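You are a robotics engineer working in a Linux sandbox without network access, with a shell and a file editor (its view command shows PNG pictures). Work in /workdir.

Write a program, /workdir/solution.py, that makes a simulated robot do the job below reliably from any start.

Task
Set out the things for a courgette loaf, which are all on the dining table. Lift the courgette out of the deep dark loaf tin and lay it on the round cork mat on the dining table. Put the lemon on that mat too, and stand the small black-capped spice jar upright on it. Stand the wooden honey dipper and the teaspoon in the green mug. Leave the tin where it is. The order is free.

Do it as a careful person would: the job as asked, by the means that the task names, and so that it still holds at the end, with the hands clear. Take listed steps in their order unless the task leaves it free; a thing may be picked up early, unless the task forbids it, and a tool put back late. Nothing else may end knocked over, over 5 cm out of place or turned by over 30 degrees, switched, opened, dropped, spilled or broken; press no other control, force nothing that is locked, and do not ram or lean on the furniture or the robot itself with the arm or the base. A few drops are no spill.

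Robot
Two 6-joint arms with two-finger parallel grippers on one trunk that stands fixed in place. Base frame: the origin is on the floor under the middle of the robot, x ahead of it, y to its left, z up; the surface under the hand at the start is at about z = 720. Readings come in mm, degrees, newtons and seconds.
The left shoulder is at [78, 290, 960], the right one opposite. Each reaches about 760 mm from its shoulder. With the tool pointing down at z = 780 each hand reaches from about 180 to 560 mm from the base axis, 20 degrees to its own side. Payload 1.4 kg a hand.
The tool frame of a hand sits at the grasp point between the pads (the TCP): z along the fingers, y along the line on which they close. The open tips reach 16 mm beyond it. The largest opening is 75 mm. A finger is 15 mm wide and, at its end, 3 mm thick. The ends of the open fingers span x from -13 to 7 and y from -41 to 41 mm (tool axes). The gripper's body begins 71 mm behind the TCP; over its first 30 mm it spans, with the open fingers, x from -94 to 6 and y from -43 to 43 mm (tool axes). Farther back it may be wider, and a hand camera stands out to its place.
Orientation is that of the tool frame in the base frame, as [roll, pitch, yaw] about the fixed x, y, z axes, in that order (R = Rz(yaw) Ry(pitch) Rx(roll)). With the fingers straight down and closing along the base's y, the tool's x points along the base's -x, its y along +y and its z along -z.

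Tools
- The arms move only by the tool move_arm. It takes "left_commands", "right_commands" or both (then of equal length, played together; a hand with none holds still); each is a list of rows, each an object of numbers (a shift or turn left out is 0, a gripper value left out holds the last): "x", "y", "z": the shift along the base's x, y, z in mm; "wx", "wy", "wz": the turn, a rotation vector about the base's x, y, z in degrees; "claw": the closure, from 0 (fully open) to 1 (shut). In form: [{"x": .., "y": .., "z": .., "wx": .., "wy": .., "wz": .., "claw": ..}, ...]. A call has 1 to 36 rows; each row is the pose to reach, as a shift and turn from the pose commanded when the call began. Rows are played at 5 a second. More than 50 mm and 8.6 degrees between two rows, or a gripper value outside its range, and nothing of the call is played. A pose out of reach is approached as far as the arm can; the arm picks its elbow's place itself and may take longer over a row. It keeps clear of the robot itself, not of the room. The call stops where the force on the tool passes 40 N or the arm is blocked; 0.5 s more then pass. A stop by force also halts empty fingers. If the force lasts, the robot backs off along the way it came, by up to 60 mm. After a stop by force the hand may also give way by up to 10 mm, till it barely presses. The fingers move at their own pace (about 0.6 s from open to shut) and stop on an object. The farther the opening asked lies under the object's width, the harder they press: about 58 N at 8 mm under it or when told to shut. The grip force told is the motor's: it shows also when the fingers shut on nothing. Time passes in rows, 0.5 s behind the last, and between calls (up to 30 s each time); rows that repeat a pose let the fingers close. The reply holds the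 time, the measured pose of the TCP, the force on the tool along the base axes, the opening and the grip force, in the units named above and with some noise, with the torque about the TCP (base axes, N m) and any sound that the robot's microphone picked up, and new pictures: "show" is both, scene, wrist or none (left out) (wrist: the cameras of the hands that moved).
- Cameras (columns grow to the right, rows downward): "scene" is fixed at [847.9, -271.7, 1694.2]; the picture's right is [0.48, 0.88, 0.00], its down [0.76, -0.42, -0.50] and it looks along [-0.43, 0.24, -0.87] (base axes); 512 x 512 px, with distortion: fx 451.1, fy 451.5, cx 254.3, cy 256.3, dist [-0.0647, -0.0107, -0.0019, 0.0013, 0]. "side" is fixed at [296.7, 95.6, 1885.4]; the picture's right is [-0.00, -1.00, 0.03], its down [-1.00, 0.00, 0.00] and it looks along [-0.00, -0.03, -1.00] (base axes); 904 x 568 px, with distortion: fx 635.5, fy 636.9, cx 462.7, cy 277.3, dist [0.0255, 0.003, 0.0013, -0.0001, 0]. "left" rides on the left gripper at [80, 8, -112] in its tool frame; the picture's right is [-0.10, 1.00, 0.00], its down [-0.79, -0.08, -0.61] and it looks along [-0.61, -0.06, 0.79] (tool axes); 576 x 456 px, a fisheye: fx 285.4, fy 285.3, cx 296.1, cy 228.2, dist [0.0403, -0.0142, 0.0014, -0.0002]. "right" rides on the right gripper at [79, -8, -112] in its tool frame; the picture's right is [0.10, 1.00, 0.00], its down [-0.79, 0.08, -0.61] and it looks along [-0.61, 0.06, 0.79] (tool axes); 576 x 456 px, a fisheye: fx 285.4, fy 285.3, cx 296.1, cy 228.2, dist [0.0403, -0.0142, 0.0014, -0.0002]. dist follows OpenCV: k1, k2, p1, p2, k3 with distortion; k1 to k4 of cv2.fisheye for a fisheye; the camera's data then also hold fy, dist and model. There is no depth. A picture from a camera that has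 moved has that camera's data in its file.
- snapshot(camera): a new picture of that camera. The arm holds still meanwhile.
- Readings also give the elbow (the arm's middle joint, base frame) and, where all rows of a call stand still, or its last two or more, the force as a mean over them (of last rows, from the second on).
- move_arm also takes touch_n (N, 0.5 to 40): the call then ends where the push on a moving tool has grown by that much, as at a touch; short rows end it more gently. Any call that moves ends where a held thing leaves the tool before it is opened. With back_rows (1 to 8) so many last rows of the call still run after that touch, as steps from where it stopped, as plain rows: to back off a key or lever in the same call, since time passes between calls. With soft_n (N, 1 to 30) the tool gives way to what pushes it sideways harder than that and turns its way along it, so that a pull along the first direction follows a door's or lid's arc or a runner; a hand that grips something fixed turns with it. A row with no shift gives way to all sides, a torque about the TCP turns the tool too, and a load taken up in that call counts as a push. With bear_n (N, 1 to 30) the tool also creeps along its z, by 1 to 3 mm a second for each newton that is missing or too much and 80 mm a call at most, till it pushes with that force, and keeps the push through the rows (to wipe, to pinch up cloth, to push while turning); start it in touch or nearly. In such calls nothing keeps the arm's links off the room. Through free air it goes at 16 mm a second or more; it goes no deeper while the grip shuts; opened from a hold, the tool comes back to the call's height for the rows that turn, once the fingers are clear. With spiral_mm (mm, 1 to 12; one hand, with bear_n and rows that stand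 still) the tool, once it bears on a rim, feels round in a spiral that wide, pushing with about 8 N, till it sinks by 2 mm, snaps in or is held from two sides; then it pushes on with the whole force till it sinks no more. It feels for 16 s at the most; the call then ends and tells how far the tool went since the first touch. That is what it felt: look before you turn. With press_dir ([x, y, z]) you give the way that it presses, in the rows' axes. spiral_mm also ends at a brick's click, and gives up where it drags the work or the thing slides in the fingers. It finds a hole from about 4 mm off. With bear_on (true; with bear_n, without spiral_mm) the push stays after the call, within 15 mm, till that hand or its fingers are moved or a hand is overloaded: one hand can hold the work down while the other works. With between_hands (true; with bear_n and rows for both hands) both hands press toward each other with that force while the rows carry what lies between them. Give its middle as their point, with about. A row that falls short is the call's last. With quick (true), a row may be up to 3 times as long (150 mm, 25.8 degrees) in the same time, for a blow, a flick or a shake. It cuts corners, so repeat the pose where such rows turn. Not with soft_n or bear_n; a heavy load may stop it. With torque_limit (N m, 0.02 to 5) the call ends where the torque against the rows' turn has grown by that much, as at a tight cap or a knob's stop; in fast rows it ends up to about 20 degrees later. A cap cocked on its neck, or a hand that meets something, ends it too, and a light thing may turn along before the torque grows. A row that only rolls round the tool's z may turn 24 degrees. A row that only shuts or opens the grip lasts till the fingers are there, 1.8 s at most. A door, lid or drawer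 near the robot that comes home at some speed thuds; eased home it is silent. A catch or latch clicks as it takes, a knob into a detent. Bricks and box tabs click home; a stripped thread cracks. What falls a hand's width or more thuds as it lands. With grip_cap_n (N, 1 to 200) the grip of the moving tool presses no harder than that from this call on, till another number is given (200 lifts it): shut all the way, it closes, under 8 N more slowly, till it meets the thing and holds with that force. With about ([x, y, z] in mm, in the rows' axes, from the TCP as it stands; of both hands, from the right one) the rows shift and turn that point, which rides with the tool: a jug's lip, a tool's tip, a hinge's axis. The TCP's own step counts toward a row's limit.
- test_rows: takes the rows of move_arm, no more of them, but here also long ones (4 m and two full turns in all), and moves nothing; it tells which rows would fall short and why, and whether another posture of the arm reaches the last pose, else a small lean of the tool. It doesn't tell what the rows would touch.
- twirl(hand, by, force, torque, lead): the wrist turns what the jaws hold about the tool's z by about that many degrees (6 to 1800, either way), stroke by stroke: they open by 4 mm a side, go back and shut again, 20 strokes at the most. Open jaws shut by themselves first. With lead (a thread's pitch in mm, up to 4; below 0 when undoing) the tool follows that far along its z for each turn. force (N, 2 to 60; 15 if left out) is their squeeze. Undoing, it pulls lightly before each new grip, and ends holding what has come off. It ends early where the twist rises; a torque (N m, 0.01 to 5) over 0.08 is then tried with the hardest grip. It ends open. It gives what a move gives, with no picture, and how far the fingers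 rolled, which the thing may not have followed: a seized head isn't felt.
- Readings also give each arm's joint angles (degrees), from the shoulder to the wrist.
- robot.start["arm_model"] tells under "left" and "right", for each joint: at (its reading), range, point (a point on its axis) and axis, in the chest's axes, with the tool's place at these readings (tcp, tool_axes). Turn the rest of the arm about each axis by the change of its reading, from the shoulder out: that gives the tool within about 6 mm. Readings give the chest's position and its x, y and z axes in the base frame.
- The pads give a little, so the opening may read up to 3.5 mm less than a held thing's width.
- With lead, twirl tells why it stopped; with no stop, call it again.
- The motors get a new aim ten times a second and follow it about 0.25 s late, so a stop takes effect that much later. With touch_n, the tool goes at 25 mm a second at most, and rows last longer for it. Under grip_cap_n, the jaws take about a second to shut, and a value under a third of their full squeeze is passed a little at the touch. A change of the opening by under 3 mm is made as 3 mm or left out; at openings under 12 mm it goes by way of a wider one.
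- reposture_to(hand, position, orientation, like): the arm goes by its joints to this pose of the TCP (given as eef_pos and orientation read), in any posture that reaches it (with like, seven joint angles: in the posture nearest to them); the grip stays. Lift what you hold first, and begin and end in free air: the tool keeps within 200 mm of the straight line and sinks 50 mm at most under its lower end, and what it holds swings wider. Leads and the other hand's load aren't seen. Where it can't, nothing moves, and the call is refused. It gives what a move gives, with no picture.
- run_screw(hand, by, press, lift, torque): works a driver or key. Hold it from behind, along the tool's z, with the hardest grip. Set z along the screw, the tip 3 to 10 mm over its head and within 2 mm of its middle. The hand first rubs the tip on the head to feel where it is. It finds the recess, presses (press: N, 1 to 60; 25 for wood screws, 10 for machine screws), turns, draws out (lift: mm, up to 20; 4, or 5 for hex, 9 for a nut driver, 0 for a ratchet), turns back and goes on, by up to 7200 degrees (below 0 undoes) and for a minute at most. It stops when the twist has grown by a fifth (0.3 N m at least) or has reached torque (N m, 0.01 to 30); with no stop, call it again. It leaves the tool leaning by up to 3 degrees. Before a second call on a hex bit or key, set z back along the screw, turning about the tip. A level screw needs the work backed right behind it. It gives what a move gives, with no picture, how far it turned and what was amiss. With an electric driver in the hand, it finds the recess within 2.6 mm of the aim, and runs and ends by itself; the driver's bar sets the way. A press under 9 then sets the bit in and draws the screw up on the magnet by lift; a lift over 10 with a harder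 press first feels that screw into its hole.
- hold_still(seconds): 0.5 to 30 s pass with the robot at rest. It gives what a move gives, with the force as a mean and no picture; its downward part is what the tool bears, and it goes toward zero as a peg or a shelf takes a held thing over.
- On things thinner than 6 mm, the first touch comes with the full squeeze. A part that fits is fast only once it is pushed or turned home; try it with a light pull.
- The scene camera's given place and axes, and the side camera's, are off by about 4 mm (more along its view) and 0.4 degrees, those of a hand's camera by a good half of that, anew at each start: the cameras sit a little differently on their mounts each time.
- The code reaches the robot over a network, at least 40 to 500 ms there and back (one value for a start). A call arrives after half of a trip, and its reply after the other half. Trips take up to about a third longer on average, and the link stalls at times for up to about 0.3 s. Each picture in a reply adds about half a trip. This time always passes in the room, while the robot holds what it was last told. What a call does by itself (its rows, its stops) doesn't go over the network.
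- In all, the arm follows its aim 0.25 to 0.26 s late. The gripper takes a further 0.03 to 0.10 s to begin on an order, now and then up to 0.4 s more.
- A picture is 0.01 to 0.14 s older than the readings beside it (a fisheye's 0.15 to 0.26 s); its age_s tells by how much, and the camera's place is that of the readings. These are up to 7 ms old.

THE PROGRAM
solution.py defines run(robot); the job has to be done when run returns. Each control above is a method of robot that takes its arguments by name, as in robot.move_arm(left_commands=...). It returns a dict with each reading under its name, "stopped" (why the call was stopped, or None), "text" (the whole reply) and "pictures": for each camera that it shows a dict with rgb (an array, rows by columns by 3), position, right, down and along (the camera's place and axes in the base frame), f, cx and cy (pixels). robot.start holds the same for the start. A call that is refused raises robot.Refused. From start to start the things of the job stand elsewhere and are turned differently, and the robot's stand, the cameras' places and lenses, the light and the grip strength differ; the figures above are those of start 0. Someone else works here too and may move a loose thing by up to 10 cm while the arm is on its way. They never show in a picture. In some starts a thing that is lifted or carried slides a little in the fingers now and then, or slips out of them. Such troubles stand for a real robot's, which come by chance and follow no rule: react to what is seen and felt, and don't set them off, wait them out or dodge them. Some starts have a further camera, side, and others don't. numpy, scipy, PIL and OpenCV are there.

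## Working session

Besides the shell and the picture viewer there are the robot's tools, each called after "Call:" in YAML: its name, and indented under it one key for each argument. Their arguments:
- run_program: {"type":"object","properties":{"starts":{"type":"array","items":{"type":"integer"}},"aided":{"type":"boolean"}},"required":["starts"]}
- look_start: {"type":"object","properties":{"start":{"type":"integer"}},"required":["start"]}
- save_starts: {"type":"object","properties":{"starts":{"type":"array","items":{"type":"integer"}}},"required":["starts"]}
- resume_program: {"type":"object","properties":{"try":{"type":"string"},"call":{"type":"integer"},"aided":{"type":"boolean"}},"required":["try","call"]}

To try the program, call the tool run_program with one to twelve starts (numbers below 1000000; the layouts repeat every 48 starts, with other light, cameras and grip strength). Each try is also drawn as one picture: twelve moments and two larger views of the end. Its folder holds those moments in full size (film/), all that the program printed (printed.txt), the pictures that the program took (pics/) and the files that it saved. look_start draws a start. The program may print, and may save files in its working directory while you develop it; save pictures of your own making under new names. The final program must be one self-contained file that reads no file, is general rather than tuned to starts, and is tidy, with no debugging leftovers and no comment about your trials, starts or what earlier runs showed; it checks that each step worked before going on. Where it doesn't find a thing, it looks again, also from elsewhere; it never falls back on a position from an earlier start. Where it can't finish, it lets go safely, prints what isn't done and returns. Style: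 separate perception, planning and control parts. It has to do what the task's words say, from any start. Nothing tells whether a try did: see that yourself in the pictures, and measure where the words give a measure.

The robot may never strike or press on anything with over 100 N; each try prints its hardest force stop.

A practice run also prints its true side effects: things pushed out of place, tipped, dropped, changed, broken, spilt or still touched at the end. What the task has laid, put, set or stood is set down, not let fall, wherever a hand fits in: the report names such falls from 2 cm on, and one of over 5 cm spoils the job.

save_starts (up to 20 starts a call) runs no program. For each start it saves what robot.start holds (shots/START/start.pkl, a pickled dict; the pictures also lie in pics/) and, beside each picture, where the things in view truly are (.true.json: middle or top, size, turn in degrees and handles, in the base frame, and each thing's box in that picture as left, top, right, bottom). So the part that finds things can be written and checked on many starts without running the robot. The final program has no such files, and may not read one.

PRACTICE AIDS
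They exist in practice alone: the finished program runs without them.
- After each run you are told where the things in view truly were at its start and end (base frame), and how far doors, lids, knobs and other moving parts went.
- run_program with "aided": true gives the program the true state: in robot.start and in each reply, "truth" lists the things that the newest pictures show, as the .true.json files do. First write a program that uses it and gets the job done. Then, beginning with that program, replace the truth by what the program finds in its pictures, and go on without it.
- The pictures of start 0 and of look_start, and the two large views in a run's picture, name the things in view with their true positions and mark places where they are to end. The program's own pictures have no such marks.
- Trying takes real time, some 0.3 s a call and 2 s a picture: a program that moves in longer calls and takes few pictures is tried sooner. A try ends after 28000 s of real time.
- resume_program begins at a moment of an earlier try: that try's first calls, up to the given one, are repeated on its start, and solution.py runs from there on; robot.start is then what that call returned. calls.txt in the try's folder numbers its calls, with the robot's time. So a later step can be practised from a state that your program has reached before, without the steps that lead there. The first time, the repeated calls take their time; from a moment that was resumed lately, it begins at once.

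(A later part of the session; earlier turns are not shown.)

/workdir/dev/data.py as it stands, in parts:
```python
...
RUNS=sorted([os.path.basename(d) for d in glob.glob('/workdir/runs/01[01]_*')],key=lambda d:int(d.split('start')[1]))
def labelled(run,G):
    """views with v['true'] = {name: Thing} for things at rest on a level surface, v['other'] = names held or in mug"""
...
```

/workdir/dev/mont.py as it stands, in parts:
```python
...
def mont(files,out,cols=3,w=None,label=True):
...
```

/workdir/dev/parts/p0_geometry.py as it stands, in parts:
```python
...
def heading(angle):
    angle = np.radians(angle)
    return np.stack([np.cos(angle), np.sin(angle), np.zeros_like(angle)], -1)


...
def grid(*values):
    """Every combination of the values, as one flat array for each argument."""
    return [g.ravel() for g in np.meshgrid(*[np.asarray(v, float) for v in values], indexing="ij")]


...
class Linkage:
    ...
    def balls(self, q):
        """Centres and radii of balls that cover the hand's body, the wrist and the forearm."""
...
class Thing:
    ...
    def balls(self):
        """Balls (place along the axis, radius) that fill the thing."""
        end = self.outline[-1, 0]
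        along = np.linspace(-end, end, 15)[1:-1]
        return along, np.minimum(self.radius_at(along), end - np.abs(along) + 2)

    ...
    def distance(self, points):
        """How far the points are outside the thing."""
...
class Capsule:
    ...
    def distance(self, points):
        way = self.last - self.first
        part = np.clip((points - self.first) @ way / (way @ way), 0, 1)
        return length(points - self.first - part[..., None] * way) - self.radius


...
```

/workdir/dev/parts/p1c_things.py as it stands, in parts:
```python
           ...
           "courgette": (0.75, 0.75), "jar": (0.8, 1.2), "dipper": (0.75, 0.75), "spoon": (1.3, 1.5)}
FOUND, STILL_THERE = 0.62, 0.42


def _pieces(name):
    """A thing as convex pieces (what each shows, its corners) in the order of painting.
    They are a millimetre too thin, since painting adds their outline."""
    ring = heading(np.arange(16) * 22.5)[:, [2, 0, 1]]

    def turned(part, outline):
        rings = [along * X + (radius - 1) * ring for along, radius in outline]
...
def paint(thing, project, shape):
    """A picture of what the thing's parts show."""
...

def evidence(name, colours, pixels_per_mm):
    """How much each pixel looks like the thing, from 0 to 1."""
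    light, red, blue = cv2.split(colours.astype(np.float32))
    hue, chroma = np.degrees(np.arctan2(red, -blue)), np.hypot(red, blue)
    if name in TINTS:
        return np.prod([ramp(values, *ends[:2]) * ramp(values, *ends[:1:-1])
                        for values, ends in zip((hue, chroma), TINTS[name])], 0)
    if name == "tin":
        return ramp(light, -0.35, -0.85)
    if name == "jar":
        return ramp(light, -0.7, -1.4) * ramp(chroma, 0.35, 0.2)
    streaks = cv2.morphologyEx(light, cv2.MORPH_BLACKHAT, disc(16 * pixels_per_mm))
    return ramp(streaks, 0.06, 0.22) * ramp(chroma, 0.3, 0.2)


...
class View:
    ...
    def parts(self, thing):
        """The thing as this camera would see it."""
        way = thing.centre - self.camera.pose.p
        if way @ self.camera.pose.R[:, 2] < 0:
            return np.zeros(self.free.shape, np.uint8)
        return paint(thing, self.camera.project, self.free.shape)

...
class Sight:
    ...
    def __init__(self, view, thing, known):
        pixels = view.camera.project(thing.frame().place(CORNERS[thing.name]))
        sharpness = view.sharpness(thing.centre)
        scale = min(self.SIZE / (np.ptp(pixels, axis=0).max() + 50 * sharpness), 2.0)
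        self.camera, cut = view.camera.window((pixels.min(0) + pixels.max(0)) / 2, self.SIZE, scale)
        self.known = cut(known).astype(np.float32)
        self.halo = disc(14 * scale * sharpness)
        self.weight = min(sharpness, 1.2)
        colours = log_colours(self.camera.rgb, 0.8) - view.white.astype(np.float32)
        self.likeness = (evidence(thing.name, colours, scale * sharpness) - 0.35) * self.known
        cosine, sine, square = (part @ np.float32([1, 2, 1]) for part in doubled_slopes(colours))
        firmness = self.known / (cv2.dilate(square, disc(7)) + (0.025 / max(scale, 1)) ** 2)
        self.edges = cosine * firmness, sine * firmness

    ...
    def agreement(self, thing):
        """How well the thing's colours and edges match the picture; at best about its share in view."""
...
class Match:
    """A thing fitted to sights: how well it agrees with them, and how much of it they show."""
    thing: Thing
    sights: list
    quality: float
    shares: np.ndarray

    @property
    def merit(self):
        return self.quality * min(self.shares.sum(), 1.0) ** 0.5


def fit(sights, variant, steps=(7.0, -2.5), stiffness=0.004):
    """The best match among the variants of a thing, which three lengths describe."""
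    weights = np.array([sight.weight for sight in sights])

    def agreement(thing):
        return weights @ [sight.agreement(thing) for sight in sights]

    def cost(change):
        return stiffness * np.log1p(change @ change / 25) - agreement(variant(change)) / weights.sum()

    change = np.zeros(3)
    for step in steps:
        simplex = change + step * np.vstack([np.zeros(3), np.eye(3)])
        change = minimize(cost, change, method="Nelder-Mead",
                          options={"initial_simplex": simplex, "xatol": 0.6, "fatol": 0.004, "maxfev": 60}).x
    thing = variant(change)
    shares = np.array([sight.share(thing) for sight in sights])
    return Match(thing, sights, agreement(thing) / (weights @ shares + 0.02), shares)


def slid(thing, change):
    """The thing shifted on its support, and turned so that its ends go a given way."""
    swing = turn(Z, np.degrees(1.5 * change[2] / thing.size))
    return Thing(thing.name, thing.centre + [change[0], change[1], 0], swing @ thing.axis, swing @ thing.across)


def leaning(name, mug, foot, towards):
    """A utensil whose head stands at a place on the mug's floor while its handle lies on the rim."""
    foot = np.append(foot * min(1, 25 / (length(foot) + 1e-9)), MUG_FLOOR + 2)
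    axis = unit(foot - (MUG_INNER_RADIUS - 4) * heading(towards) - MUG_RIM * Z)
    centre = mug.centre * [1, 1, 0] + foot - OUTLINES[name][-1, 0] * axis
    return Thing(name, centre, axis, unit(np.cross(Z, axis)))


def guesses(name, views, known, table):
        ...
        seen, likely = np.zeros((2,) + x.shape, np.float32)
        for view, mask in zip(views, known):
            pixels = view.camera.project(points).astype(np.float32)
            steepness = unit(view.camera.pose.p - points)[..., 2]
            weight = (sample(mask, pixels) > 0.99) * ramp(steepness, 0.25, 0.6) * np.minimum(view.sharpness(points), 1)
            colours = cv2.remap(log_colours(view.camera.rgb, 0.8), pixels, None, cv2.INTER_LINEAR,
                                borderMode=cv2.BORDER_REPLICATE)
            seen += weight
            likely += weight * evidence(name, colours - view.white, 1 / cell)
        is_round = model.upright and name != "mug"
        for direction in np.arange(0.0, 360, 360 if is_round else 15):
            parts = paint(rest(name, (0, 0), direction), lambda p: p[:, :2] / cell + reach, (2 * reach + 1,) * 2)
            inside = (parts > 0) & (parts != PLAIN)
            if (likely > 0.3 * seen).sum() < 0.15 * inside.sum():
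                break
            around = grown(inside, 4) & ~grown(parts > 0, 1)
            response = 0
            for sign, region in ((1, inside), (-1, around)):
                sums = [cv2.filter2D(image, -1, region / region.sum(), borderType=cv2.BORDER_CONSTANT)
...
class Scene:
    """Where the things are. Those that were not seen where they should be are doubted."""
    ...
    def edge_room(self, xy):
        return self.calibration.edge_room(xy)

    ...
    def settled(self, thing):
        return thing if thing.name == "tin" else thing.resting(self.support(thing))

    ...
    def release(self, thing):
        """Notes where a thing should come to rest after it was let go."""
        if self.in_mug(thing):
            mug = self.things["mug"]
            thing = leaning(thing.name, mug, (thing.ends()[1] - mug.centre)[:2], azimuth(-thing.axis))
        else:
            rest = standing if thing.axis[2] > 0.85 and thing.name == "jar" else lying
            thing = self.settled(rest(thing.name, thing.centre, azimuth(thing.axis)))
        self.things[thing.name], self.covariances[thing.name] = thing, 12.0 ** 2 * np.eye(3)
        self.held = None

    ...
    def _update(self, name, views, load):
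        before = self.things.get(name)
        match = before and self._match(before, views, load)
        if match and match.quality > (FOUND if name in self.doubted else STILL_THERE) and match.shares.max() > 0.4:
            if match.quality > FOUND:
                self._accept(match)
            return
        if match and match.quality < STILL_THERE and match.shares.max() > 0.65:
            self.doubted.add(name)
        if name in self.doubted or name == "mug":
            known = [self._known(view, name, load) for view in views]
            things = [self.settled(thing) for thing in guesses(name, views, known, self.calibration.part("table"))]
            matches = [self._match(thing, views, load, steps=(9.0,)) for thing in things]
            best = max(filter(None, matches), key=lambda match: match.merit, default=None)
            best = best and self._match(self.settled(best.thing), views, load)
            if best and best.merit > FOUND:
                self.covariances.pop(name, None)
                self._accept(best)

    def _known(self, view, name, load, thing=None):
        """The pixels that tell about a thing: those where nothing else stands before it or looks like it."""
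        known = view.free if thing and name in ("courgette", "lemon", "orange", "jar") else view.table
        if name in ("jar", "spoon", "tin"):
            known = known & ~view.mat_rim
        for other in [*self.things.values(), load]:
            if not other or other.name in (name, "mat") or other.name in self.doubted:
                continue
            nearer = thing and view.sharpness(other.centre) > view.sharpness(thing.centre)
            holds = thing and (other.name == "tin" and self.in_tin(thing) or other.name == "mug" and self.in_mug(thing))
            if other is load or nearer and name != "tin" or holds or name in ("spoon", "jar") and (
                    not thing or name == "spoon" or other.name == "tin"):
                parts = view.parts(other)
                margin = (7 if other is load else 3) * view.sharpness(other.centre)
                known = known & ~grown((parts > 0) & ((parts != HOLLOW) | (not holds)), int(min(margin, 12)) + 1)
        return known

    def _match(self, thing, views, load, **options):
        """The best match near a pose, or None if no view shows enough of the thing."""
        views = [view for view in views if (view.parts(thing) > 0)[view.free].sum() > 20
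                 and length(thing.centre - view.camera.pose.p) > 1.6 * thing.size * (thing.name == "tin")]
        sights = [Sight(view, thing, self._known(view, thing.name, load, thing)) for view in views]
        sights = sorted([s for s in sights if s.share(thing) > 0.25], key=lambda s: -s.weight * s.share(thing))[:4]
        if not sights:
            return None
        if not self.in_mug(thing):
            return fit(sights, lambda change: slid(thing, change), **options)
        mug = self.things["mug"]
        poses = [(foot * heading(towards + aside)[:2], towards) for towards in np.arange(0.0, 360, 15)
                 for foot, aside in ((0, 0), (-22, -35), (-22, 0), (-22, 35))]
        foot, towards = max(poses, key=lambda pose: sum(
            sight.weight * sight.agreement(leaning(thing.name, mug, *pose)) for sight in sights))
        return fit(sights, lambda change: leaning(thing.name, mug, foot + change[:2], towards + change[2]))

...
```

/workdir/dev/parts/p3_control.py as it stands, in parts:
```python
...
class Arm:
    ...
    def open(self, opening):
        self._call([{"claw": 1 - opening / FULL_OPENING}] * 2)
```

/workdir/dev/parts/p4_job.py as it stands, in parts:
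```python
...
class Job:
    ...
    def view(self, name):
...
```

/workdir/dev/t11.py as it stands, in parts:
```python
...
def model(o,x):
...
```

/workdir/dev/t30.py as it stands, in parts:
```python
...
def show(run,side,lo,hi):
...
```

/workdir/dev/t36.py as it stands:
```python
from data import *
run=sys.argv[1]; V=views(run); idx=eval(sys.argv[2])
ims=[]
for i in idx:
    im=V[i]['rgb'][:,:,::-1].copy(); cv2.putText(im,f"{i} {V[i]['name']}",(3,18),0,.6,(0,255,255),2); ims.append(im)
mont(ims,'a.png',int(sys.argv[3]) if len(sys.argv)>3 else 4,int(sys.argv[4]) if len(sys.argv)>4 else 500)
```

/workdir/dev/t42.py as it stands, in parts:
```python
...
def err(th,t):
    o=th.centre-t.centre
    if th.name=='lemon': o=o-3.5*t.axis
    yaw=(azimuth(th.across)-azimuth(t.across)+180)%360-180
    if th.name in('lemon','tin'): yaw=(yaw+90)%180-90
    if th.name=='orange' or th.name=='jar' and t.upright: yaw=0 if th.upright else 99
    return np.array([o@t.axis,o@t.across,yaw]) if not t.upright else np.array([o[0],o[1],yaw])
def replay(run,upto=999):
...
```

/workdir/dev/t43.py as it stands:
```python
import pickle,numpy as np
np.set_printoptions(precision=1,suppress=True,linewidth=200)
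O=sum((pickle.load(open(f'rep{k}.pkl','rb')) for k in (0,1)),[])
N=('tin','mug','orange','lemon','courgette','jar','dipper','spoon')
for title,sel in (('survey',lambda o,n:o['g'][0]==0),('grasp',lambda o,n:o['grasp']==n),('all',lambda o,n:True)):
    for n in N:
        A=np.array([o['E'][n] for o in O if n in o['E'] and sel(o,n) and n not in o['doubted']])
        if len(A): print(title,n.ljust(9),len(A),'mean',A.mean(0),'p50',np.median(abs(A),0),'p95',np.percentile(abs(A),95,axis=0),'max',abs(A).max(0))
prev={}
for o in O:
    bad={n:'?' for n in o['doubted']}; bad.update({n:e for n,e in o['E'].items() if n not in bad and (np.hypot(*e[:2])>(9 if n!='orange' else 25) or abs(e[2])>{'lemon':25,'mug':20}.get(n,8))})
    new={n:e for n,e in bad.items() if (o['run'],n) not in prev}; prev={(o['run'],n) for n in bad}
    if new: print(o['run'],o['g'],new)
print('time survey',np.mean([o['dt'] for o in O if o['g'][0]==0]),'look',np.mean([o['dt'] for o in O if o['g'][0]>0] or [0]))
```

```bash
cd /workdir/dev; cat > t44.py <<'E'
import sys; A=sys.argv[1:]; sys.argv=sys.argv[:1]; __name__='x'
exec(open('t42.py').read())
np.set_printoptions(precision=2)
ims=[]
for a in A:
    run,name,upto=(a.split(':')+['0'])[:3]; run=[r for r in RUNS if r.endswith('start'+run)][0]; upto=int(upto); plain=Scene._match; log=[]
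    def m(self,thing,views,load,**o):
        r=plain(self,thing,views,load,**o)
        if thing.name==name: log.append((self.looks,thing,r,views,self,load))
        return r
    Scene._match=m; out=replay(run,upto); Scene._match=plain
    V=labelled(run,globals()); t=V[out[-1]['g'][-1]]['true'].get(name); L=[l for l in log if l[0]==log[-1][0]]; print(run,name,out[-1]['g'])
    if t: L.append((0,t,plain(L[-1][4],t,L[-1][3],L[-1][5]),))
    for l in L: print('  ',t and err(l[1],t),l[2] and (t and err(l[2].thing,t),round(l[2].quality,2),l[2].shares,round(l[2].merit,2)))
    row=[]
    for l in L[-2:]:
        if not l[2]: continue
        for s in l[2].sights:
            im=s.camera.rgb[:,:,::-1].copy(); p=paint(l[2].thing,s.camera.project,im.shape)
            e=np.dstack([np.clip(s.likeness+.35,0,1)*s.known*200]*3).astype(np.uint8); e[s.known==0]=(90,0,0); e[cv2.morphologyEx(p,cv2.MORPH_GRADIENT,np.ones((2,2),np.uint8))>0]=(0,0,255)
            cv2.putText(im,f'{s.agreement(l[2].thing):.2f}',(1,10),0,.38,(0,255,255),1); row.append(np.vstack([im,e]))
        row+= [np.zeros((280,140,3),np.uint8)]*(-len(row)%4)
    ims+=row+[np.zeros((280,140,3),np.uint8)]*(8-len(row))
mont(ims,'a.png',16 if len(A)>2 else 8,None if len(A)>2 else 240)
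E
python3 t44.py 1:mug 15:mug 5:jar 8:tin 11:spoon 15:spoon 19:dipper 21:spoon 12:spoon
```

```text
010_start1 mug [0, 1, 2, 3, 4]
   [-13.2 -16.7 108. ] (array([ 0.87, -0.04, 85.6 ]), np.float64(0.86), array([0.86, 1.  , 0.67, 0.19]), np.float64(0.86))
   [-13.2 -16.7 -42. ] (array([  1.05,   0.12, -57.77]), np.float64(0.88), array([0.92, 1.  , 0.64, 0.21]), np.float64(0.88))
   [-13.2 -19.2 -87. ] (array([   0.81,    0.16, -109.47]), np.float64(0.85), array([0.92, 1.  , 0.29, 0.62]), np.float64(0.85))
   [-13.2 -16.7  48. ] (array([ 0.61, -0.35, 49.91]), np.float64(0.86), array([0.9 , 1.  , 0.68, 0.19]), np.float64(0.86))
   [ -13.2  -16.7 -132. ] (array([   0.67,   -0.39, -143.25]), np.float64(0.83), array([0.91, 1.  , 0.29, 0.58]), np.float64(0.83))
   [-15.7 -16.7 153. ] (array([  0.93,  -0.77, 119.7 ]), np.float64(0.86), array([0.84, 1.  , 0.65, 0.2 ]), np.float64(0.86))
   [-13.2 -21.7   3. ] (array([  1.06,  -0.02, -24.71]), np.float64(0.83), array([0.92, 1.  , 0.2 , 0.65]), np.float64(0.83))
   [  1.05   0.12 -57.77] (array([  1.04,   0.14, -58.26]), np.float64(0.84), array([0.91, 0.63, 1.  ]), np.float64(0.84))
   [0. 0. 0.] (array([ 0.92, -0.21,  0.39]), np.float64(0.92), array([0.91, 0.67, 0.97]), np.float64(0.92))
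011_start15 mug [0, 1, 2, 3, 4, 5, 6]
   [-29.35 -10.27  16.  ] (array([  0.16,  -0.78, -11.46]), np.float64(0.75), array([1.  , 0.99, 1.  , 0.24]), np.float64(0.75))
   [-31.85  -5.27 -89.  ] (array([   0.58,   -0.88, -109.33]), np.float64(0.76), array([1.  , 0.98, 1.  , 0.26]), np.float64(0.76))
   [-14.35  -5.27 121.  ] (array([  0.44,  -0.92, 111.72]), np.float64(0.71), array([0.98, 1.  , 1.  , 0.25]), np.float64(0.71))
   [-14.35  -2.77 -29.  ] (array([  1.07,  -0.63, -36.46]), np.float64(0.77), array([0.99, 1.  , 1.  , 0.25]), np.float64(0.77))
   [-14.35  -2.77 166.  ] (array([  0.96,  -0.78, 165.08]), np.float64(0.72), array([1.  , 0.97, 1.  , 0.32]), np.float64(0.72))
   [-29.35  -7.77  61.  ] (array([ 0.56, -0.96, 26.74]), np.float64(0.77), array([1.  , 0.98, 1.  , 0.23]), np.float64(0.77))
   [ -26.85   -5.27 -134.  ] (array([   0.89,   -0.94, -147.78]), np.float64(0.79), array([1.  , 0.86, 1.  , 0.32]), np.float64(0.79))
   [   0.89   -0.94 -147.78] (array([   1.1 ,   -0.79, -144.54]), np.float64(0.8), array([1.  , 0.87, 1.  , 0.31]), np.float64(0.8))
   [0. 0. 0.] (array([ 0.94, -0.61,  0.85]), np.float64(0.89), array([0.99, 1.  , 1.  ]), np.float64(0.89))
010_start5 jar [0, 1, 2, 3, 4]
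   [-1.71  1.28  0.  ] (array([-0.75,  0.69,  0.  ]), np.float64(1.31), array([0.98, 0.96, 0.47]), np.float64(1.31))
   [-71.71  -3.72  99.  ] (array([-65.69,  -0.69,  99.  ]), np.float64(0.43), array([0.46, 0.56, 0.51]), np.float64(0.43))
   [-4.21 -3.72 99.  ] (array([ 1.08, -1.7 , 99.  ]), np.float64(1.01), array([0.98]), np.float64(1.01))
   [-19.21  16.28  99.  ] (array([-7.53, 14.63, 99.  ]), np.float64(0.81), array([0.92]), np.float64(0.78))
   [-14.21 -23.72  99.  ] (array([ -3.44, -24.11,  99.  ]), np.float64(0.73), array([0.93]), np.float64(0.71))
   [-61.71  21.28  99.  ] (array([-62.38,  17.36,  99.  ]), np.float64(0.33), array([0.45, 0.58, 0.36]), np.float64(0.33))
   [-66.71 -28.72  99.  ] (array([-57.95, -10.7 ,  99.  ]), np.float64(1.99), array([0.49]), np.float64(1.39))
   [-57.95 -10.7   99.  ] (array([-58.29,  -8.11,  99.  ]), np.float64(2.12), array([0.47]), np.float64(1.45))
   [0. 0. 0.] (array([-0.58,  0.59,  0.  ]), np.float64(1.32), array([0.98, 0.97, 0.46]), np.float64(1.32))
010_start8 tin [0, 1, 2, 3, 4]
   [ 26.8 -25.7  15. ] (array([ 20.14, -24.92,  15.72]), np.float64(0.4), array([0.96, 0.76, 0.63, 1.  ]), np.float64(0.4))
   [ 26.8 -25.7  15. ] (array([ 20.14, -24.92,  15.72]), np.float64(0.4), array([0.96, 0.76, 0.63, 1.  ]), np.float64(0.4))
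   [-73.2 -15.7 -45. ] (array([-81.88, -17.25, -41.77]), np.float64(0.16), array([0.8 , 0.89, 1.  , 0.58]), np.float64(0.16))
   [-73.2 -15.7 -45. ] (array([-81.88, -17.25, -41.77]), np.float64(0.16), array([0.8 , 0.89, 1.  , 0.58]), np.float64(0.16))
   [-25.7 -13.2 -15. ] (array([ -1.38, -19.86,  -8.  ]), np.float64(0.62), array([1.  , 0.7 , 1.  , 0.64]), np.float64(0.62))
   [-25.7 -13.2 -15. ] (array([ -1.38, -19.86,  -8.  ]), np.float64(0.62), array([1.  , 0.7 , 1.  , 0.64]), np.float64(0.62))
   [ 94.3  39.3 -90. ] (array([73.01, 38.65, 81.47]), np.float64(0.31), array([0.87, 0.56, 0.92, 0.18]), np.float64(0.31))
   [94.3 39.3 90. ] (array([73.01, 38.65, 81.47]), np.float64(0.31), array([0.87, 0.56, 0.92, 0.18]), np.float64(0.31))
   [-5.7 -0.7 45. ] (array([-0.92, -2.65, 42.72]), np.float64(0.29), array([0.83, 0.98, 1.  , 0.6 ]), np.float64(0.29))
   [-5.7 -0.7 45. ] (array([-0.92, -2.65, 42.72]), np.float64(0.29), array([0.83, 0.98, 1.  , 0.6 ]), np.float64(0.29))
   [74.3 -5.7 30. ] (array([ -1.88, -20.44,  -9.03]), np.float64(0.63), array([1.  , 0.64, 1.  , 0.63]), np.float64(0.63))
   [74.3 -5.7 30. ] (array([ -1.88, -20.44,  -9.03]), np.float64(0.63), array([1.  , 0.64, 1.  , 0.63]), np.float64(0.63))
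   [ -1.88 -20.44  -9.03] (array([  0.58, -15.36,  -5.3 ]), np.float64(0.65), array([1.  , 0.71, 0.63, 1.  ]), np.float64(0.65))
   [0. 0. 0.] (array([0., 0., 0.]), np.float64(1.09), array([1.  , 0.75, 1.  , 0.54]), np.float64(1.09))
010_start11 spoon [0, 1, 2, 3, 4]
   [-1.07 -0.66  0.  ] (array([ 0.02, -0.24,  0.47]), np.float64(0.83), array([1. , 1. , 0.7]), np.float64(0.83))
   [ 55.   -57.78  30.  ] (array([ 56.47, -51.13,  30.29]), np.float64(0.43), array([0.72, 0.76, 0.69, 0.8 ]), np.float64(0.43))
   [ 94.8  -11.71 165.  ] (array([  93.33,    3.72, -175.53]), np.float64(0.72), array([1.  , 1.  , 0.34]), np.float64(0.72))
   [ 66.92 -88.42  60.  ] (array([  66.96, -100.69,   61.46]), np.float64(0.38), array([0.38, 0.17]), np.float64(0.28))
   [147.7  -53.33 165.  ] (array([155.52, -59.77, 167.29]), np.float64(0.51), array([0.36, 0.15]), np.float64(0.37))
   [  57.16  -56.53 -150.  ] (array([  58.35,  -50.21, -146.88]), np.float64(0.86), array([0.67, 0.68, 0.31, 0.28]), np.float64(0.86))
   [ 40.09 -51.95  90.  ] (array([ 37.91, -49.07,  87.14]), np.float64(0.28), array([0.81, 0.77, 0.34]), np.float64(0.28))
   [ 97.05 -30.61  30.  ] (array([ 94.6 , -29.13,  22.69]), np.float64(0.69), array([0.62, 0.65]), np.float64(0.69))
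   [100.04  -5.79 -15.  ] (array([101.21,  -0.4 , -10.4 ]), np.float64(0.75), array([0.62, 0.62]), np.float64(0.75))
   [  99.22  -29.36 -150.  ] (array([  44.01,  -62.26, -146.47]), np.float64(0.97), array([0.72, 0.58]), np.float64(0.97))
   [ 40.89  46.66 -90.  ] (array([ 39.99,  45.62, -89.73]), np.float64(0.27), array([0.84, 0.77, 0.56]), np.float64(0.27))
   [  8.08  33.49 -45.  ] (array([ -3.51,  20.22, -25.47]), np.float64(0.32), array([0.97, 0.96, 0.69]), np.float64(0.32))
   [  44.01  -62.26 -146.47] (array([  49.01,  -56.04, -147.72]), np.float64(0.76), array([0.68, 0.67, 0.19, 0.27]), np.float64(0.76))
   [0. 0. 0.] (array([ 1.24, -0.35,  0.75]), np.float64(0.85), array([1.  , 1.  , 0.69]), np.float64(0.85))
011_start15 spoon [0, 1, 2, 3, 4, 5, 6]
   [-88.23   1.97 177.  ] (array([-58.5 ,   2.18, 174.33]), np.float64(1.33), array([0.39, 0.41, 0.29, 0.37]), np.float64(1.33))
   [ 0.34 -0.52 -3.  ] (array([-0.14, -0.54,  0.25]), np.float64(0.98), array([1.  , 1.  , 0.77, 0.29]), np.float64(0.98))
   [  89.5    23.09 -153.  ] (array([ 92.31,  -4.96, 174.67]), np.float64(0.59), array([1.  , 1.  , 0.92]), np.float64(0.59))
   [ 11.63 -30.48  42.  ] (array([ 3.66, -1.23,  0.81]), np.float64(0.87), array([1.  , 1.  , 0.77, 0.34]), np.float64(0.87))
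   [ 96.51  36.58 162.  ] (array([ 89.48,  36.69, 160.29]), np.float64(0.59), array([0.65]), np.float64(0.48))
   [  58.47   48.94 -108.  ] (array([  54.64,   48.23, -106.4 ]), np.float64(0.37), array([0.74, 0.69, 0.59]), np.float64(0.37))
   [ 17.46  35.98 -48.  ] (array([  6.12,  26.38, -37.62]), np.float64(0.46), array([1.  , 0.87, 0.81]), np.float64(0.46))
   [ 95.74  34.2  -18.  ] (array([ 91.96,  35.16, -18.17]), np.float64(0.55), array([0.78]), np.float64(0.48))
   [-33.66   0.01 177.  ] (array([-42.88,   1.08, 172.62]), np.float64(0.83), array([0.59, 0.53, 0.32, 0.37]), np.float64(0.83))
   [-102.25  -25.02 -153.  ] None
   [ 92.95 -14.84 162.  ] (array([ 91.  , -11.85, 166.52]), np.float64(0.49), array([1., 1., 1.]), np.float64(0.49))
   [-62.13   1.38  -3.  ] (array([-56.47,   2.58,   0.88]), np.float64(0.36), array([0.8 , 0.82, 0.47, 0.5 ]), np.float64(0.36))
   [-58.5    2.18 174.33] (array([-57.72,   2.43, 173.57]), np.float64(1.28), array([0.4 , 0.42, 0.28, 0.36]), np.float64(1.28))
   [0. 0. 0.] (array([ 0.95, -0.98,  0.51]), np.float64(0.96), array([1.  , 1.  , 0.77, 0.29]), np.float64(0.96))
011_start19 dipper [0, 1, 2, 3, 4, 5, 6]
   [-57.2    0.32 178.  ] (array([ -57.81,   -2.39, -179.86]), np.float64(0.98), array([0.38, 0.37, 0.32]), np.float64(0.98))
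   [-2.74 -0.69 -2.  ] (array([ 1.59, -1.44,  0.69]), np.float64(0.8), array([0.96, 0.65, 0.54, 0.37]), np.float64(0.8))
   [ -2.74  -0.69 178.  ] (array([ -4.7 ,  -1.69, 178.69]), np.float64(0.51), array([0.8 , 0.6 , 0.48, 0.42]), np.float64(0.51))
   [-57.2    0.32  -2.  ] (array([ 7.81, -2.19,  0.86]), np.float64(0.88), array([0.98, 0.92, 0.36]), np.float64(0.88))
   [ -92.39  -12.43 -167.  ] None
   [-106.5   -15.95   13.  ] None
   [-90.87 -41.65  43.  ] None
   [ -57.81   -2.39 -179.86] (array([-55.  ,  -1.66, 179.24]), np.float64(1.01), array([0.39, 0.38, 0.33]), np.float64(1.01))
   [0. 0. 0.] (array([ 1.68, -1.26,  0.71]), np.float64(0.8), array([0.96, 0.65, 0.53, 0.36]), np.float64(0.8))
011_start21 spoon [0, 1, 2, 3, 4, 5, 6]
   [ 49.78  91.89 172.  ] (array([ 46.07,  90.1 , 172.23]), np.float64(0.59), array([0.74, 0.71]), np.float64(0.59))
   [  1.25 -19.94  22.  ] (array([  0.91, -10.98,  11.75]), np.float64(0.56), array([0.84, 0.86, 0.72, 0.83]), np.float64(0.56))
   [ -90.     -4.59 -173.  ] None
   [ 92.46 -17.61 157.  ] (array([ 93.84, -15.61, 161.51]), np.float64(0.53), array([0.79, 0.84, 0.78, 0.77]), np.float64(0.53))
   [  56.78  123.73 -158.  ] (array([  53.97,  122.88, -159.8 ]), np.float64(0.21), array([0.66, 0.35, 0.33, 0.25]), np.float64(0.21))
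   [49.78 91.89 -8.  ] (array([47.03, 90.16, -7.89]), np.float64(0.61), array([0.74, 0.69]), np.float64(0.61))
   [  6.47  17.19 -23.  ] (array([  1.15,  11.67, -13.76]), np.float64(0.56), array([1.  , 1.  , 0.72, 1.  ]), np.float64(0.56))
   [  -3.4     0.91 -173.  ] (array([  -3.75,    1.75, -173.37]), np.float64(0.54), array([0.82, 0.77, 0.7 , 0.28]), np.float64(0.54))
   [-26.   145.46 -53.  ] (array([-30.56, 129.67, -29.8 ]), np.float64(0.23), array([0.76, 0.44, 0.42, 0.35]), np.float64(0.23))
   [-2.2 99.2 -8. ] (array([-6.29, 97.73, -7.93]), np.float64(0.42), array([0.78, 0.72]), np.float64(0.42))
   [-104.78  -37.86   37.  ] None
   [-92.83  -6.72   7.  ] (array([-59.62,  17.5 , -21.19]), np.float64(0.28), array([1., 1., 1.]), np.float64(0.28))
   [47.03 90.16 -7.89] (array([48.91, 90.08, -7.49]), np.float64(0.71), array([0.71, 0.66]), np.float64(0.71))
   [0. 0. 0.] (array([-0.58, -0.51, -0.54]), np.float64(0.93), array([1.  , 0.99, 0.72, 0.97]), np.float64(0.93))
010_start12 spoon [0, 1, 2, 3, 4]
   [-68.04   1.95 176.  ] (array([-54.5 ,  -0.78, 179.95]), np.float64(1.43), array([0.34, 0.31, 0.35]), np.float64(1.43))
   [-0.8  -1.19 -4.  ] (array([ 1.69, -1.21, -0.36]), np.float64(1.04), array([1.  , 0.9 , 0.54]), np.float64(1.04))
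   [  92.23   20.5  -154.  ] (array([ 93.42,  -8.76, 169.56]), np.float64(0.73), array([1., 1.]), np.float64(0.73))
   [-16.75  -2.49 176.  ] (array([-19.74,  -0.87, 173.16]), np.float64(0.65), array([0.78, 0.41, 0.64, 0.34]), np.float64(0.65))
   [-62.5    1.23  -4.  ] (array([-58.98,  -0.52,   0.32]), np.float64(0.42), array([0.74, 0.71, 0.73]), np.float64(0.42))
   [-97.25 -14.53  11.  ] (array([-93.52, -11.66,   9.52]), np.float64(0.32), array([0.58, 0.35, 0.49]), np.float64(0.32))
   [-94.31  16.65 161.  ] None
   [ 12.21 -31.07  41.  ] (array([  0.66, -25.86,  30.07]), np.float64(0.4), array([0.84, 0.86, 0.51]), np.float64(0.4))
   [ 49.38  46.39 -94.  ] (array([ 50.33,  48.16, -82.48]), np.float64(0.27), array([0.82, 0.77]), np.float64(0.27))
   [-54.5   -0.78 179.95] (array([-52.96,  -0.2 , 179.  ]), np.float64(1.41), array([0.36, 0.32, 0.36]), np.float64(1.41))
   [0. 0. 0.] (array([ 0.1 , -0.64,  0.04]), np.float64(1.07), array([0.99, 0.89, 0.56]), np.float64(1.07))
```

View /workdir/dev/a.png

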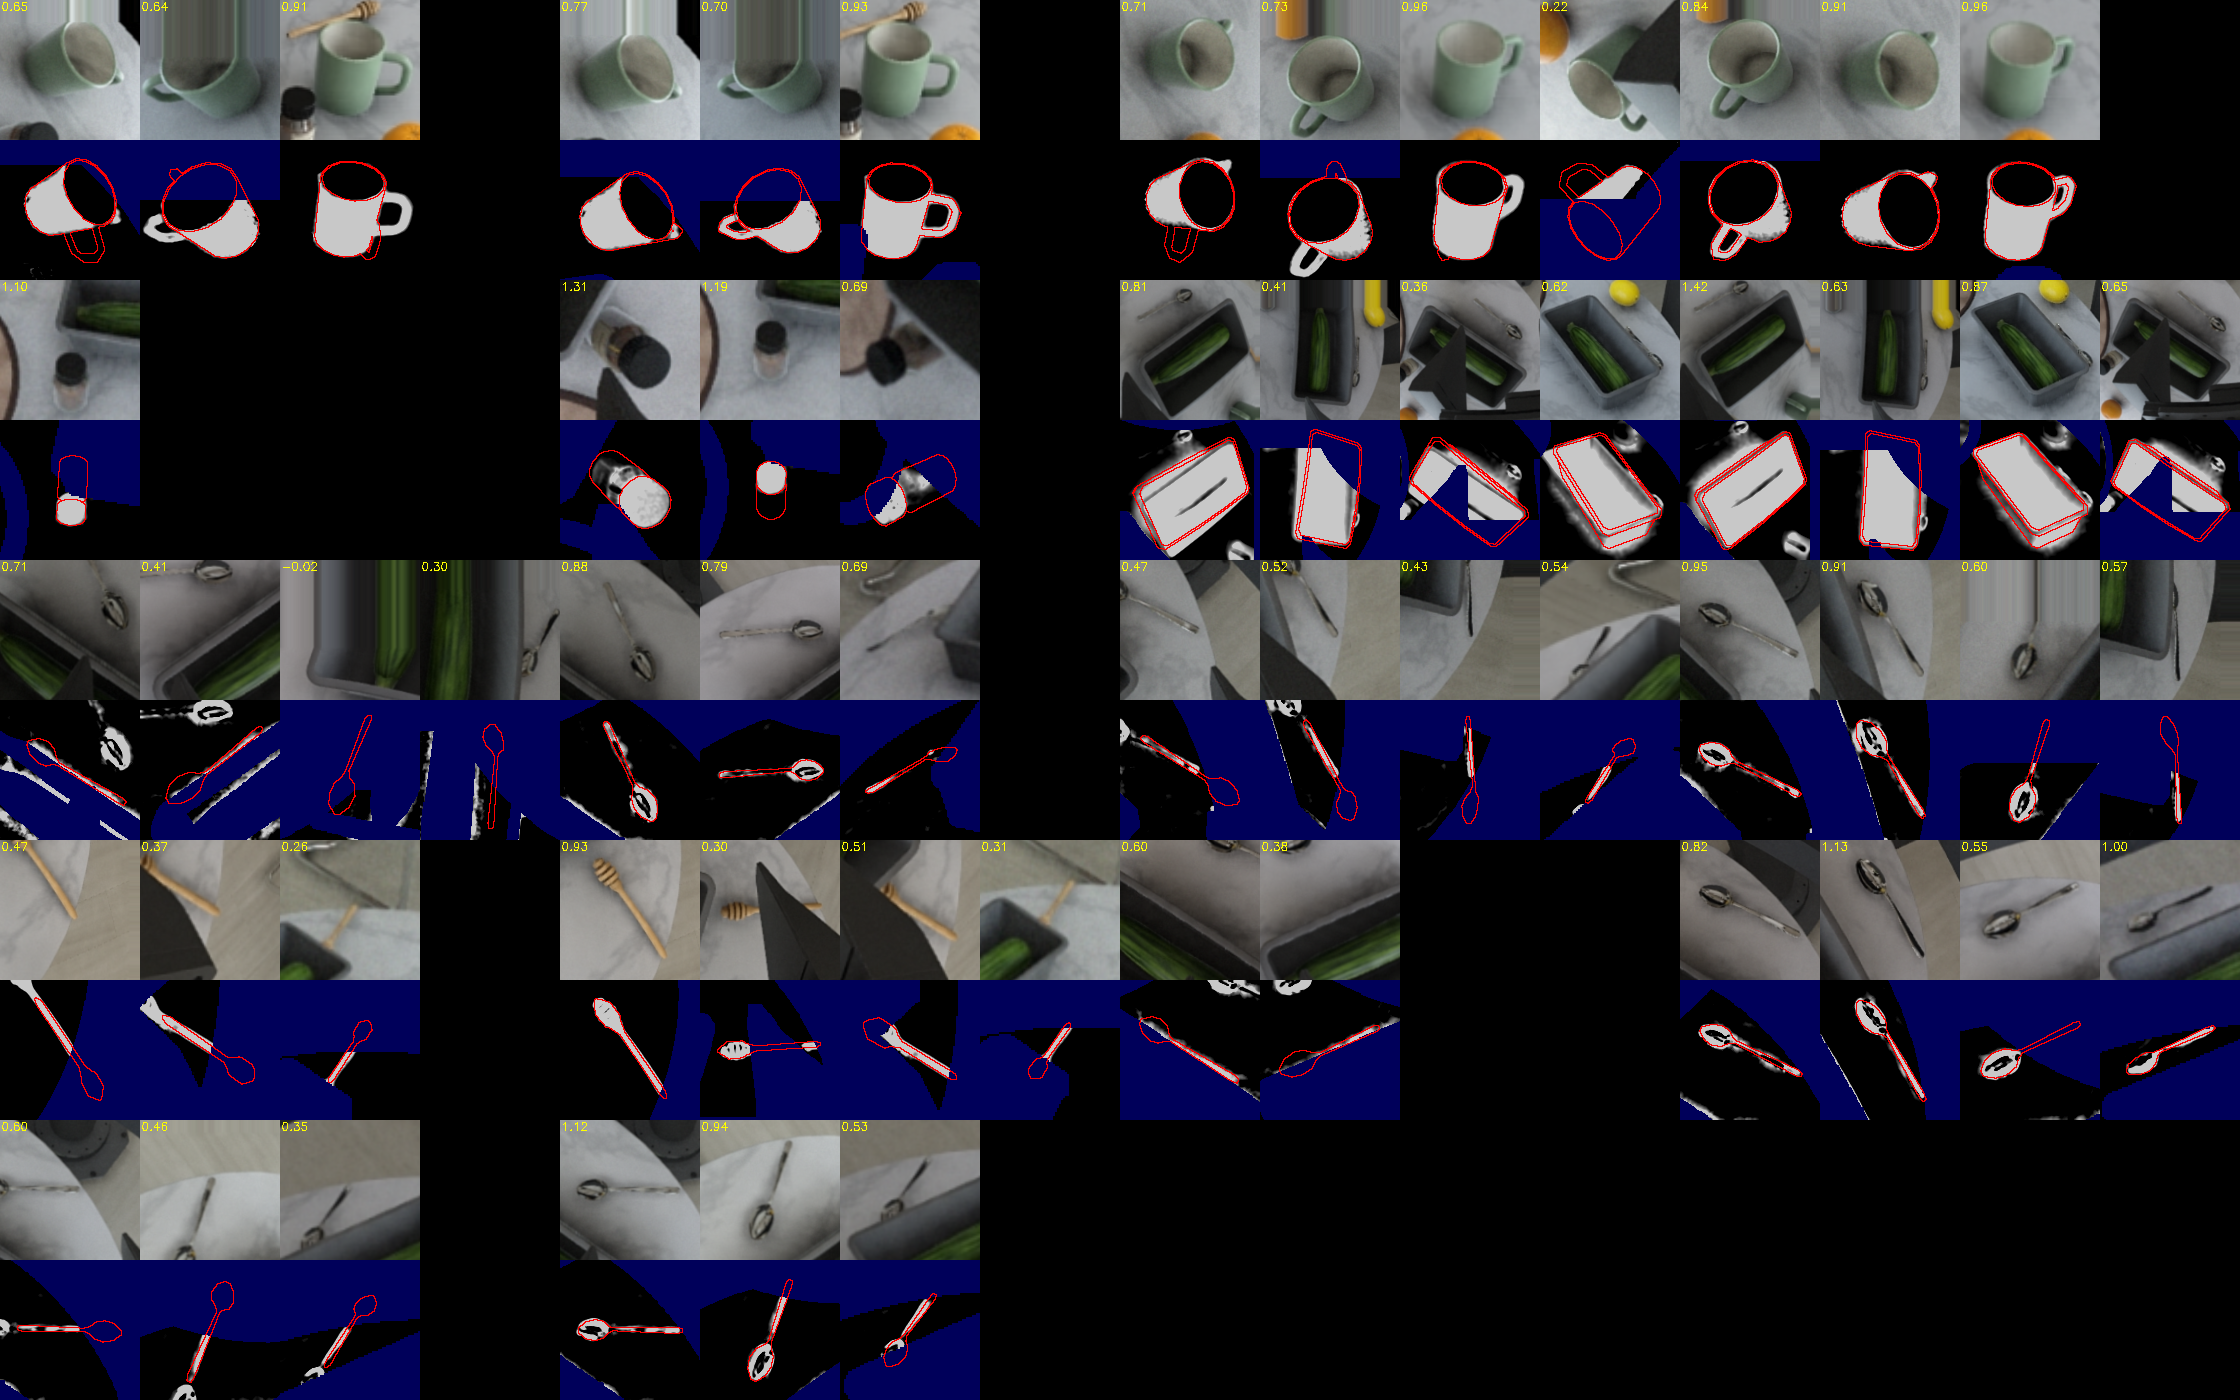

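```bash
cd /workdir/dev; python3 - <<'E'
p='parts/p1c_things.py'; s=open(p).read()
def rep(a,b):
    global s
    assert s.count(a)==1,(s.count(a),a)
    s=s.replace(a,b)
rep('def evidence(name, colours, pixels_per_mm):','def evidence(name, colours, known, pixels_per_mm):')
rep('cv2.morphologyEx(light, cv2.MORPH_BLACKHAT,','cv2.morphologyEx(light - np.float32(5) * ~known, cv2.MORPH_BLACKHAT,')
rep('''        self.known = cut(known).astype(np.float32)
''','''        self.known = cut(known)
''')
rep('(evidence(thing.name, colours, scale * sharpness) - 0.35)','(evidence(thing.name, colours, self.known, scale * sharpness) - 0.35)')
rep('evidence(name, colours - view.white, 1 / cell)','evidence(name, colours - view.white, weight > 0, 1 / cell)')
rep('''    """A thing fitted to sights: how well it agrees with them, and how much of it they show."""
    thing: Thing
    sights: list
    quality: float
    shares: np.ndarray

    @property
    def merit(self):
        return self.quality * min(self.shares.sum(), 1.0) ** 0.5
''','''    """A thing fitted to sights: their whole agreement, the same for the part in view, and these parts."""
    thing: Thing
    sights: list
    merit: float
    quality: float
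    shares: np.ndarray
''')
rep('def fit(sights, variant, steps=(7.0, -2.5), stiffness=0.004):','def fit(sights, variant, starts=NO_CHANGE, steps=(7.0, -2.5), stiffness=0.004):')
rep('''    change = np.zeros(3)
    for step''','''    change = min(starts, key=cost)
    for step''')
rep('Match(thing, sights, agreement(thing) / (weights @ shares + 0.02), shares)','Match(thing, sights, agreement(thing), agreement(thing) / (weights @ shares + 0.02), shares)')
rep('''FOUND, STILL_THERE = 0.62, 0.42
''','''FOUND, STILL_THERE = 0.62, 0.42

# Changes of a pose from which a fit may start.
NO_CHANGE = np.zeros((1, 3))
SCATTER = np.column_stack(grid(*[[0, -9, 9, -18, 18]] * 2, [0, -10, 10]))
HANDLE_TURNS = np.column_stack(grid([0], [0], np.arange(-180, 180, 12)))
LEANINGS = np.array([(*foot * heading(towards + aside)[:2], towards) for towards in np.arange(-180.0, 180, 15)
                     for foot, aside in ((0, 0), (-22, -35), (-22, 0), (-22, 35))])
''')
rep('''        is_round = model.upright and name != "mug"
        for direction in np.arange(0.0, 360, 360 if is_round else 15):''','''        for direction in np.arange(0.0, 1 if model.upright else 180 if name in ("tin", "lemon") else 360, 15):''')
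rep('''            matches = [self._match(thing, views, load, steps=(9.0,)) for thing in things]
            best = max(filter(None, matches), key=lambda match: match.merit, default=None)
            best = best and self._match(self.settled(best.thing), views, load)
            if best and best.merit > FOUND:
''','''            matches = [self._match(thing, views, load, steps=(9.0,)) for thing in things if self._has_room(thing, 25)]
            best = max((match for match in matches if match and self._has_room(match.thing, 8)),
                       key=lambda match: match.merit, default=None)
            starts = HANDLE_TURNS if name == "mug" else SCATTER
            best = best and self._match(self.settled(best.thing), views, load, starts=starts)
            if best and best.quality > FOUND and best.shares.max() > 0.6:
''')
rep('''    def _known(self''','''    def _has_room(self, thing, tolerance):
        """Whether a thing could be there: on the table, and not inside another."""
        if thing.name == "tin":
            return True
        along, radii = thing.balls()
        centres = thing.centre + np.outer(along, thing.axis)
        others = [other for name, other in self.things.items() if name not in (thing.name, "mat", *self.doubted)]
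        gaps = [(other.distance(centres) - radii).min() for other in others]
        return min(gaps + [self.edge_room(thing.centre[:2]) - 25]) > -tolerance

    def _known(self''')
rep('''        mug = self.things["mug"]
        poses = [(foot * heading(towards + aside)[:2], towards) for towards in np.arange(0.0, 360, 15)
                 for foot, aside in ((0, 0), (-22, -35), (-22, 0), (-22, 35))]
        foot, towards = max(poses, key=lambda pose: sum(
            sight.weight * sight.agreement(leaning(thing.name, mug, *pose)) for sight in sights))
        return fit(sights, lambda change: leaning(thing.name, mug, foot + change[:2], towards + change[2]))
''','''        return fit(sights, lambda pose: leaning(thing.name, self.things["mug"], pose[:2], pose[2]), LEANINGS, stiffness=0)
''')
rep("return fit(sights, lambda change: slid(thing, change), **options)","return fit(sights, lambda change: slid(thing, change), **options)")
open(p,'w').write(s)
E
export OMP_NUM_THREADS=1; time (python3 t42.py 0 0 & python3 t42.py 1 0; wait); python3 t43.py | grep -v ^all
```

```text
survey tin       20 mean [ 0.9 -0.3 -0. ] p50 [0.9 0.6 0.2] p95 [2.9 1.3 0.9] max [5.4 2.7 0.9]
survey mug       20 mean [-0.2 -1.3  0. ] p50 [1.1 1.8 0.5] p95 [2.1 3.4 1.3] max [2.2 4.2 1.4]
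survey orange    20 mean [-0.5 -0.5  0. ] p50 [0.8 0.7 0. ] p95 [2.1 1.5 0. ] max [3.  1.6 0. ]
survey lemon     20 mean [ 0.1 -0.1 -1.4] p50 [1.5 1.4 2.6] p95 [2.8 2.4 6.4] max [3.1 2.6 9. ]
survey courgette 20 mean [ 1.3  1.3 -0.4] p50 [1.6 1.3 0.4] p95 [2.5 1.8 0.8] max [4.9 2.5 0.9]
survey jar       20 mean [-0.6 -0.7  0. ] p50 [1.  0.7 0. ] p95 [1.7 1.8 0. ] max [2. 2. 0.]
survey dipper    19 mean [-0.   0.6  0.4] p50 [1.7 1.  0.4] p95 [4.3 3.3 1. ] max [4.7 6.6 1.3]
survey spoon     20 mean [ 4.5 -0.6  8.8] p50 [1.3 0.6 0.5] p95 [8.7 3.7 9.7] max [ 93.2   4.  176. ]
011_start19 [0, 1, 2, 3, 4, 5, 6] {'spoon': array([ 93.2,  -3.7, 176. ])}
011_start20 [0, 1, 2, 3, 4, 5, 6] {'dipper': '?'}
time survey 9.58639839887619 look 0.0
real	1m42.972s
user	3m16.356s
sys	0m2.810s
```

```bash
cd /workdir/dev; python3 t44.py 19:spoon 20:dipper; cp a.png b.png; python3 t36.py 011_start20 "range(0,8)"
```

```text
011_start19 spoon [0, 1, 2, 3, 4, 5, 6]
   [ 90.53 -20.19 156.  ] (array([ 93.2 ,  -6.63, 172.67]), np.float64(0.8), array([1. , 1. , 0.8]), np.float64(1.82))
   [0.37 0.5  6.  ] (array([-0.97, -3.62,  4.17]), np.float64(0.65), array([1.  , 0.97, 0.82, 0.39]), np.float64(1.67))
   [ 25.23 -44.65  66.  ] (array([ 31.18, -43.52,  62.01]), np.float64(0.37), array([0.72, 0.78, 0.55]), np.float64(0.62))
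   [ 68.02 -45.18 111.  ] (array([ 68.15, -41.96, 122.46]), np.float64(0.33), array([0.82, 0.81, 0.75, 0.25]), np.float64(0.69))
   [  91.58   17.63 -159.  ] (array([ 94.34,  -3.77, 175.68]), np.float64(0.81), array([1.  , 0.87, 0.99]), np.float64(1.87))
   [ 12.41  29.42 -39.  ] (array([  3.3 ,  12.09, -15.07]), np.float64(0.69), array([1.  , 0.94, 0.8 , 0.36]), np.float64(1.69))
   [   0.11    2.99 -174.  ] (array([  -2.47,    2.24, -172.3 ]), np.float64(0.58), array([1.  , 0.87, 0.83, 0.41]), np.float64(1.45))
   [  66.33   42.63 -114.  ] (array([  76.97,   40.39, -122.93]), np.float64(0.32), array([0.96, 0.93, 0.8 , 0.31]), np.float64(0.73))
   [ 96.28 -27.12 -39.  ] (array([100.66, -20.41, -33.06]), np.float64(0.58), array([0.52, 0.5 ]), np.float64(0.48))
   [-77.23  -2.63   6.  ] (array([-76.63,  -5.52,   5.41]), np.float64(0.34), array([0.9 , 0.98, 0.69, 1.  ]), np.float64(0.84))
   [ 94.34  -3.77 175.68] (array([ 93.24,  -3.72, 176.  ]), np.float64(0.79), array([1.  , 0.99, 0.89]), np.float64(1.86))
   [0. 0. 0.] (array([-0.79,  0.5 , -0.2 ]), np.float64(1.11), array([1.  , 0.95, 0.82, 0.4 ]), np.float64(2.83))
011_start20 dipper [0, 1, 2, 3, 4, 5, 6]
   [ 7.82 -0.55  5.  ] (array([ 2.72, -2.96, -0.26]), np.float64(1.06), array([1.  , 0.45, 0.4 ]), np.float64(1.1))
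   [   4.51   -1.76 -175.  ] (array([  2.21,  -3.27, 178.08]), np.float64(0.52), array([0.78, 1.  , 0.73]), np.float64(0.76))
   [-42.35  -1.93   5.  ] (array([ 4.7 , -3.21, -1.18]), np.float64(1.11), array([0.47, 1.  , 0.41]), np.float64(1.2))
   [58.    0.82  5.  ] (array([12.18, -5.18,  0.14]), np.float64(0.73), array([1.]), np.float64(0.34))
   [  97.03    1.89 -175.  ] (array([  98.28,   -0.24, -175.4 ]), np.float64(0.37), array([1.]), np.float64(0.17))
   [ 48.21  -8.39 170.  ] (array([-73.59,  -2.07, 179.37]), np.float64(0.89), array([1.  , 0.99, 1.  ]), np.float64(1.54))
   [-73.59  -2.07 179.37] (array([-46.32,  -1.53, 178.03]), np.float64(0.39), array([0.99, 1.  , 0.95, 0.  ]), np.float64(0.7))
   [0. 0. 0.] (array([ 2.54, -3.29, -1.07]), np.float64(1.07), array([1.  , 0.46, 0.38]), np.float64(1.13))
```

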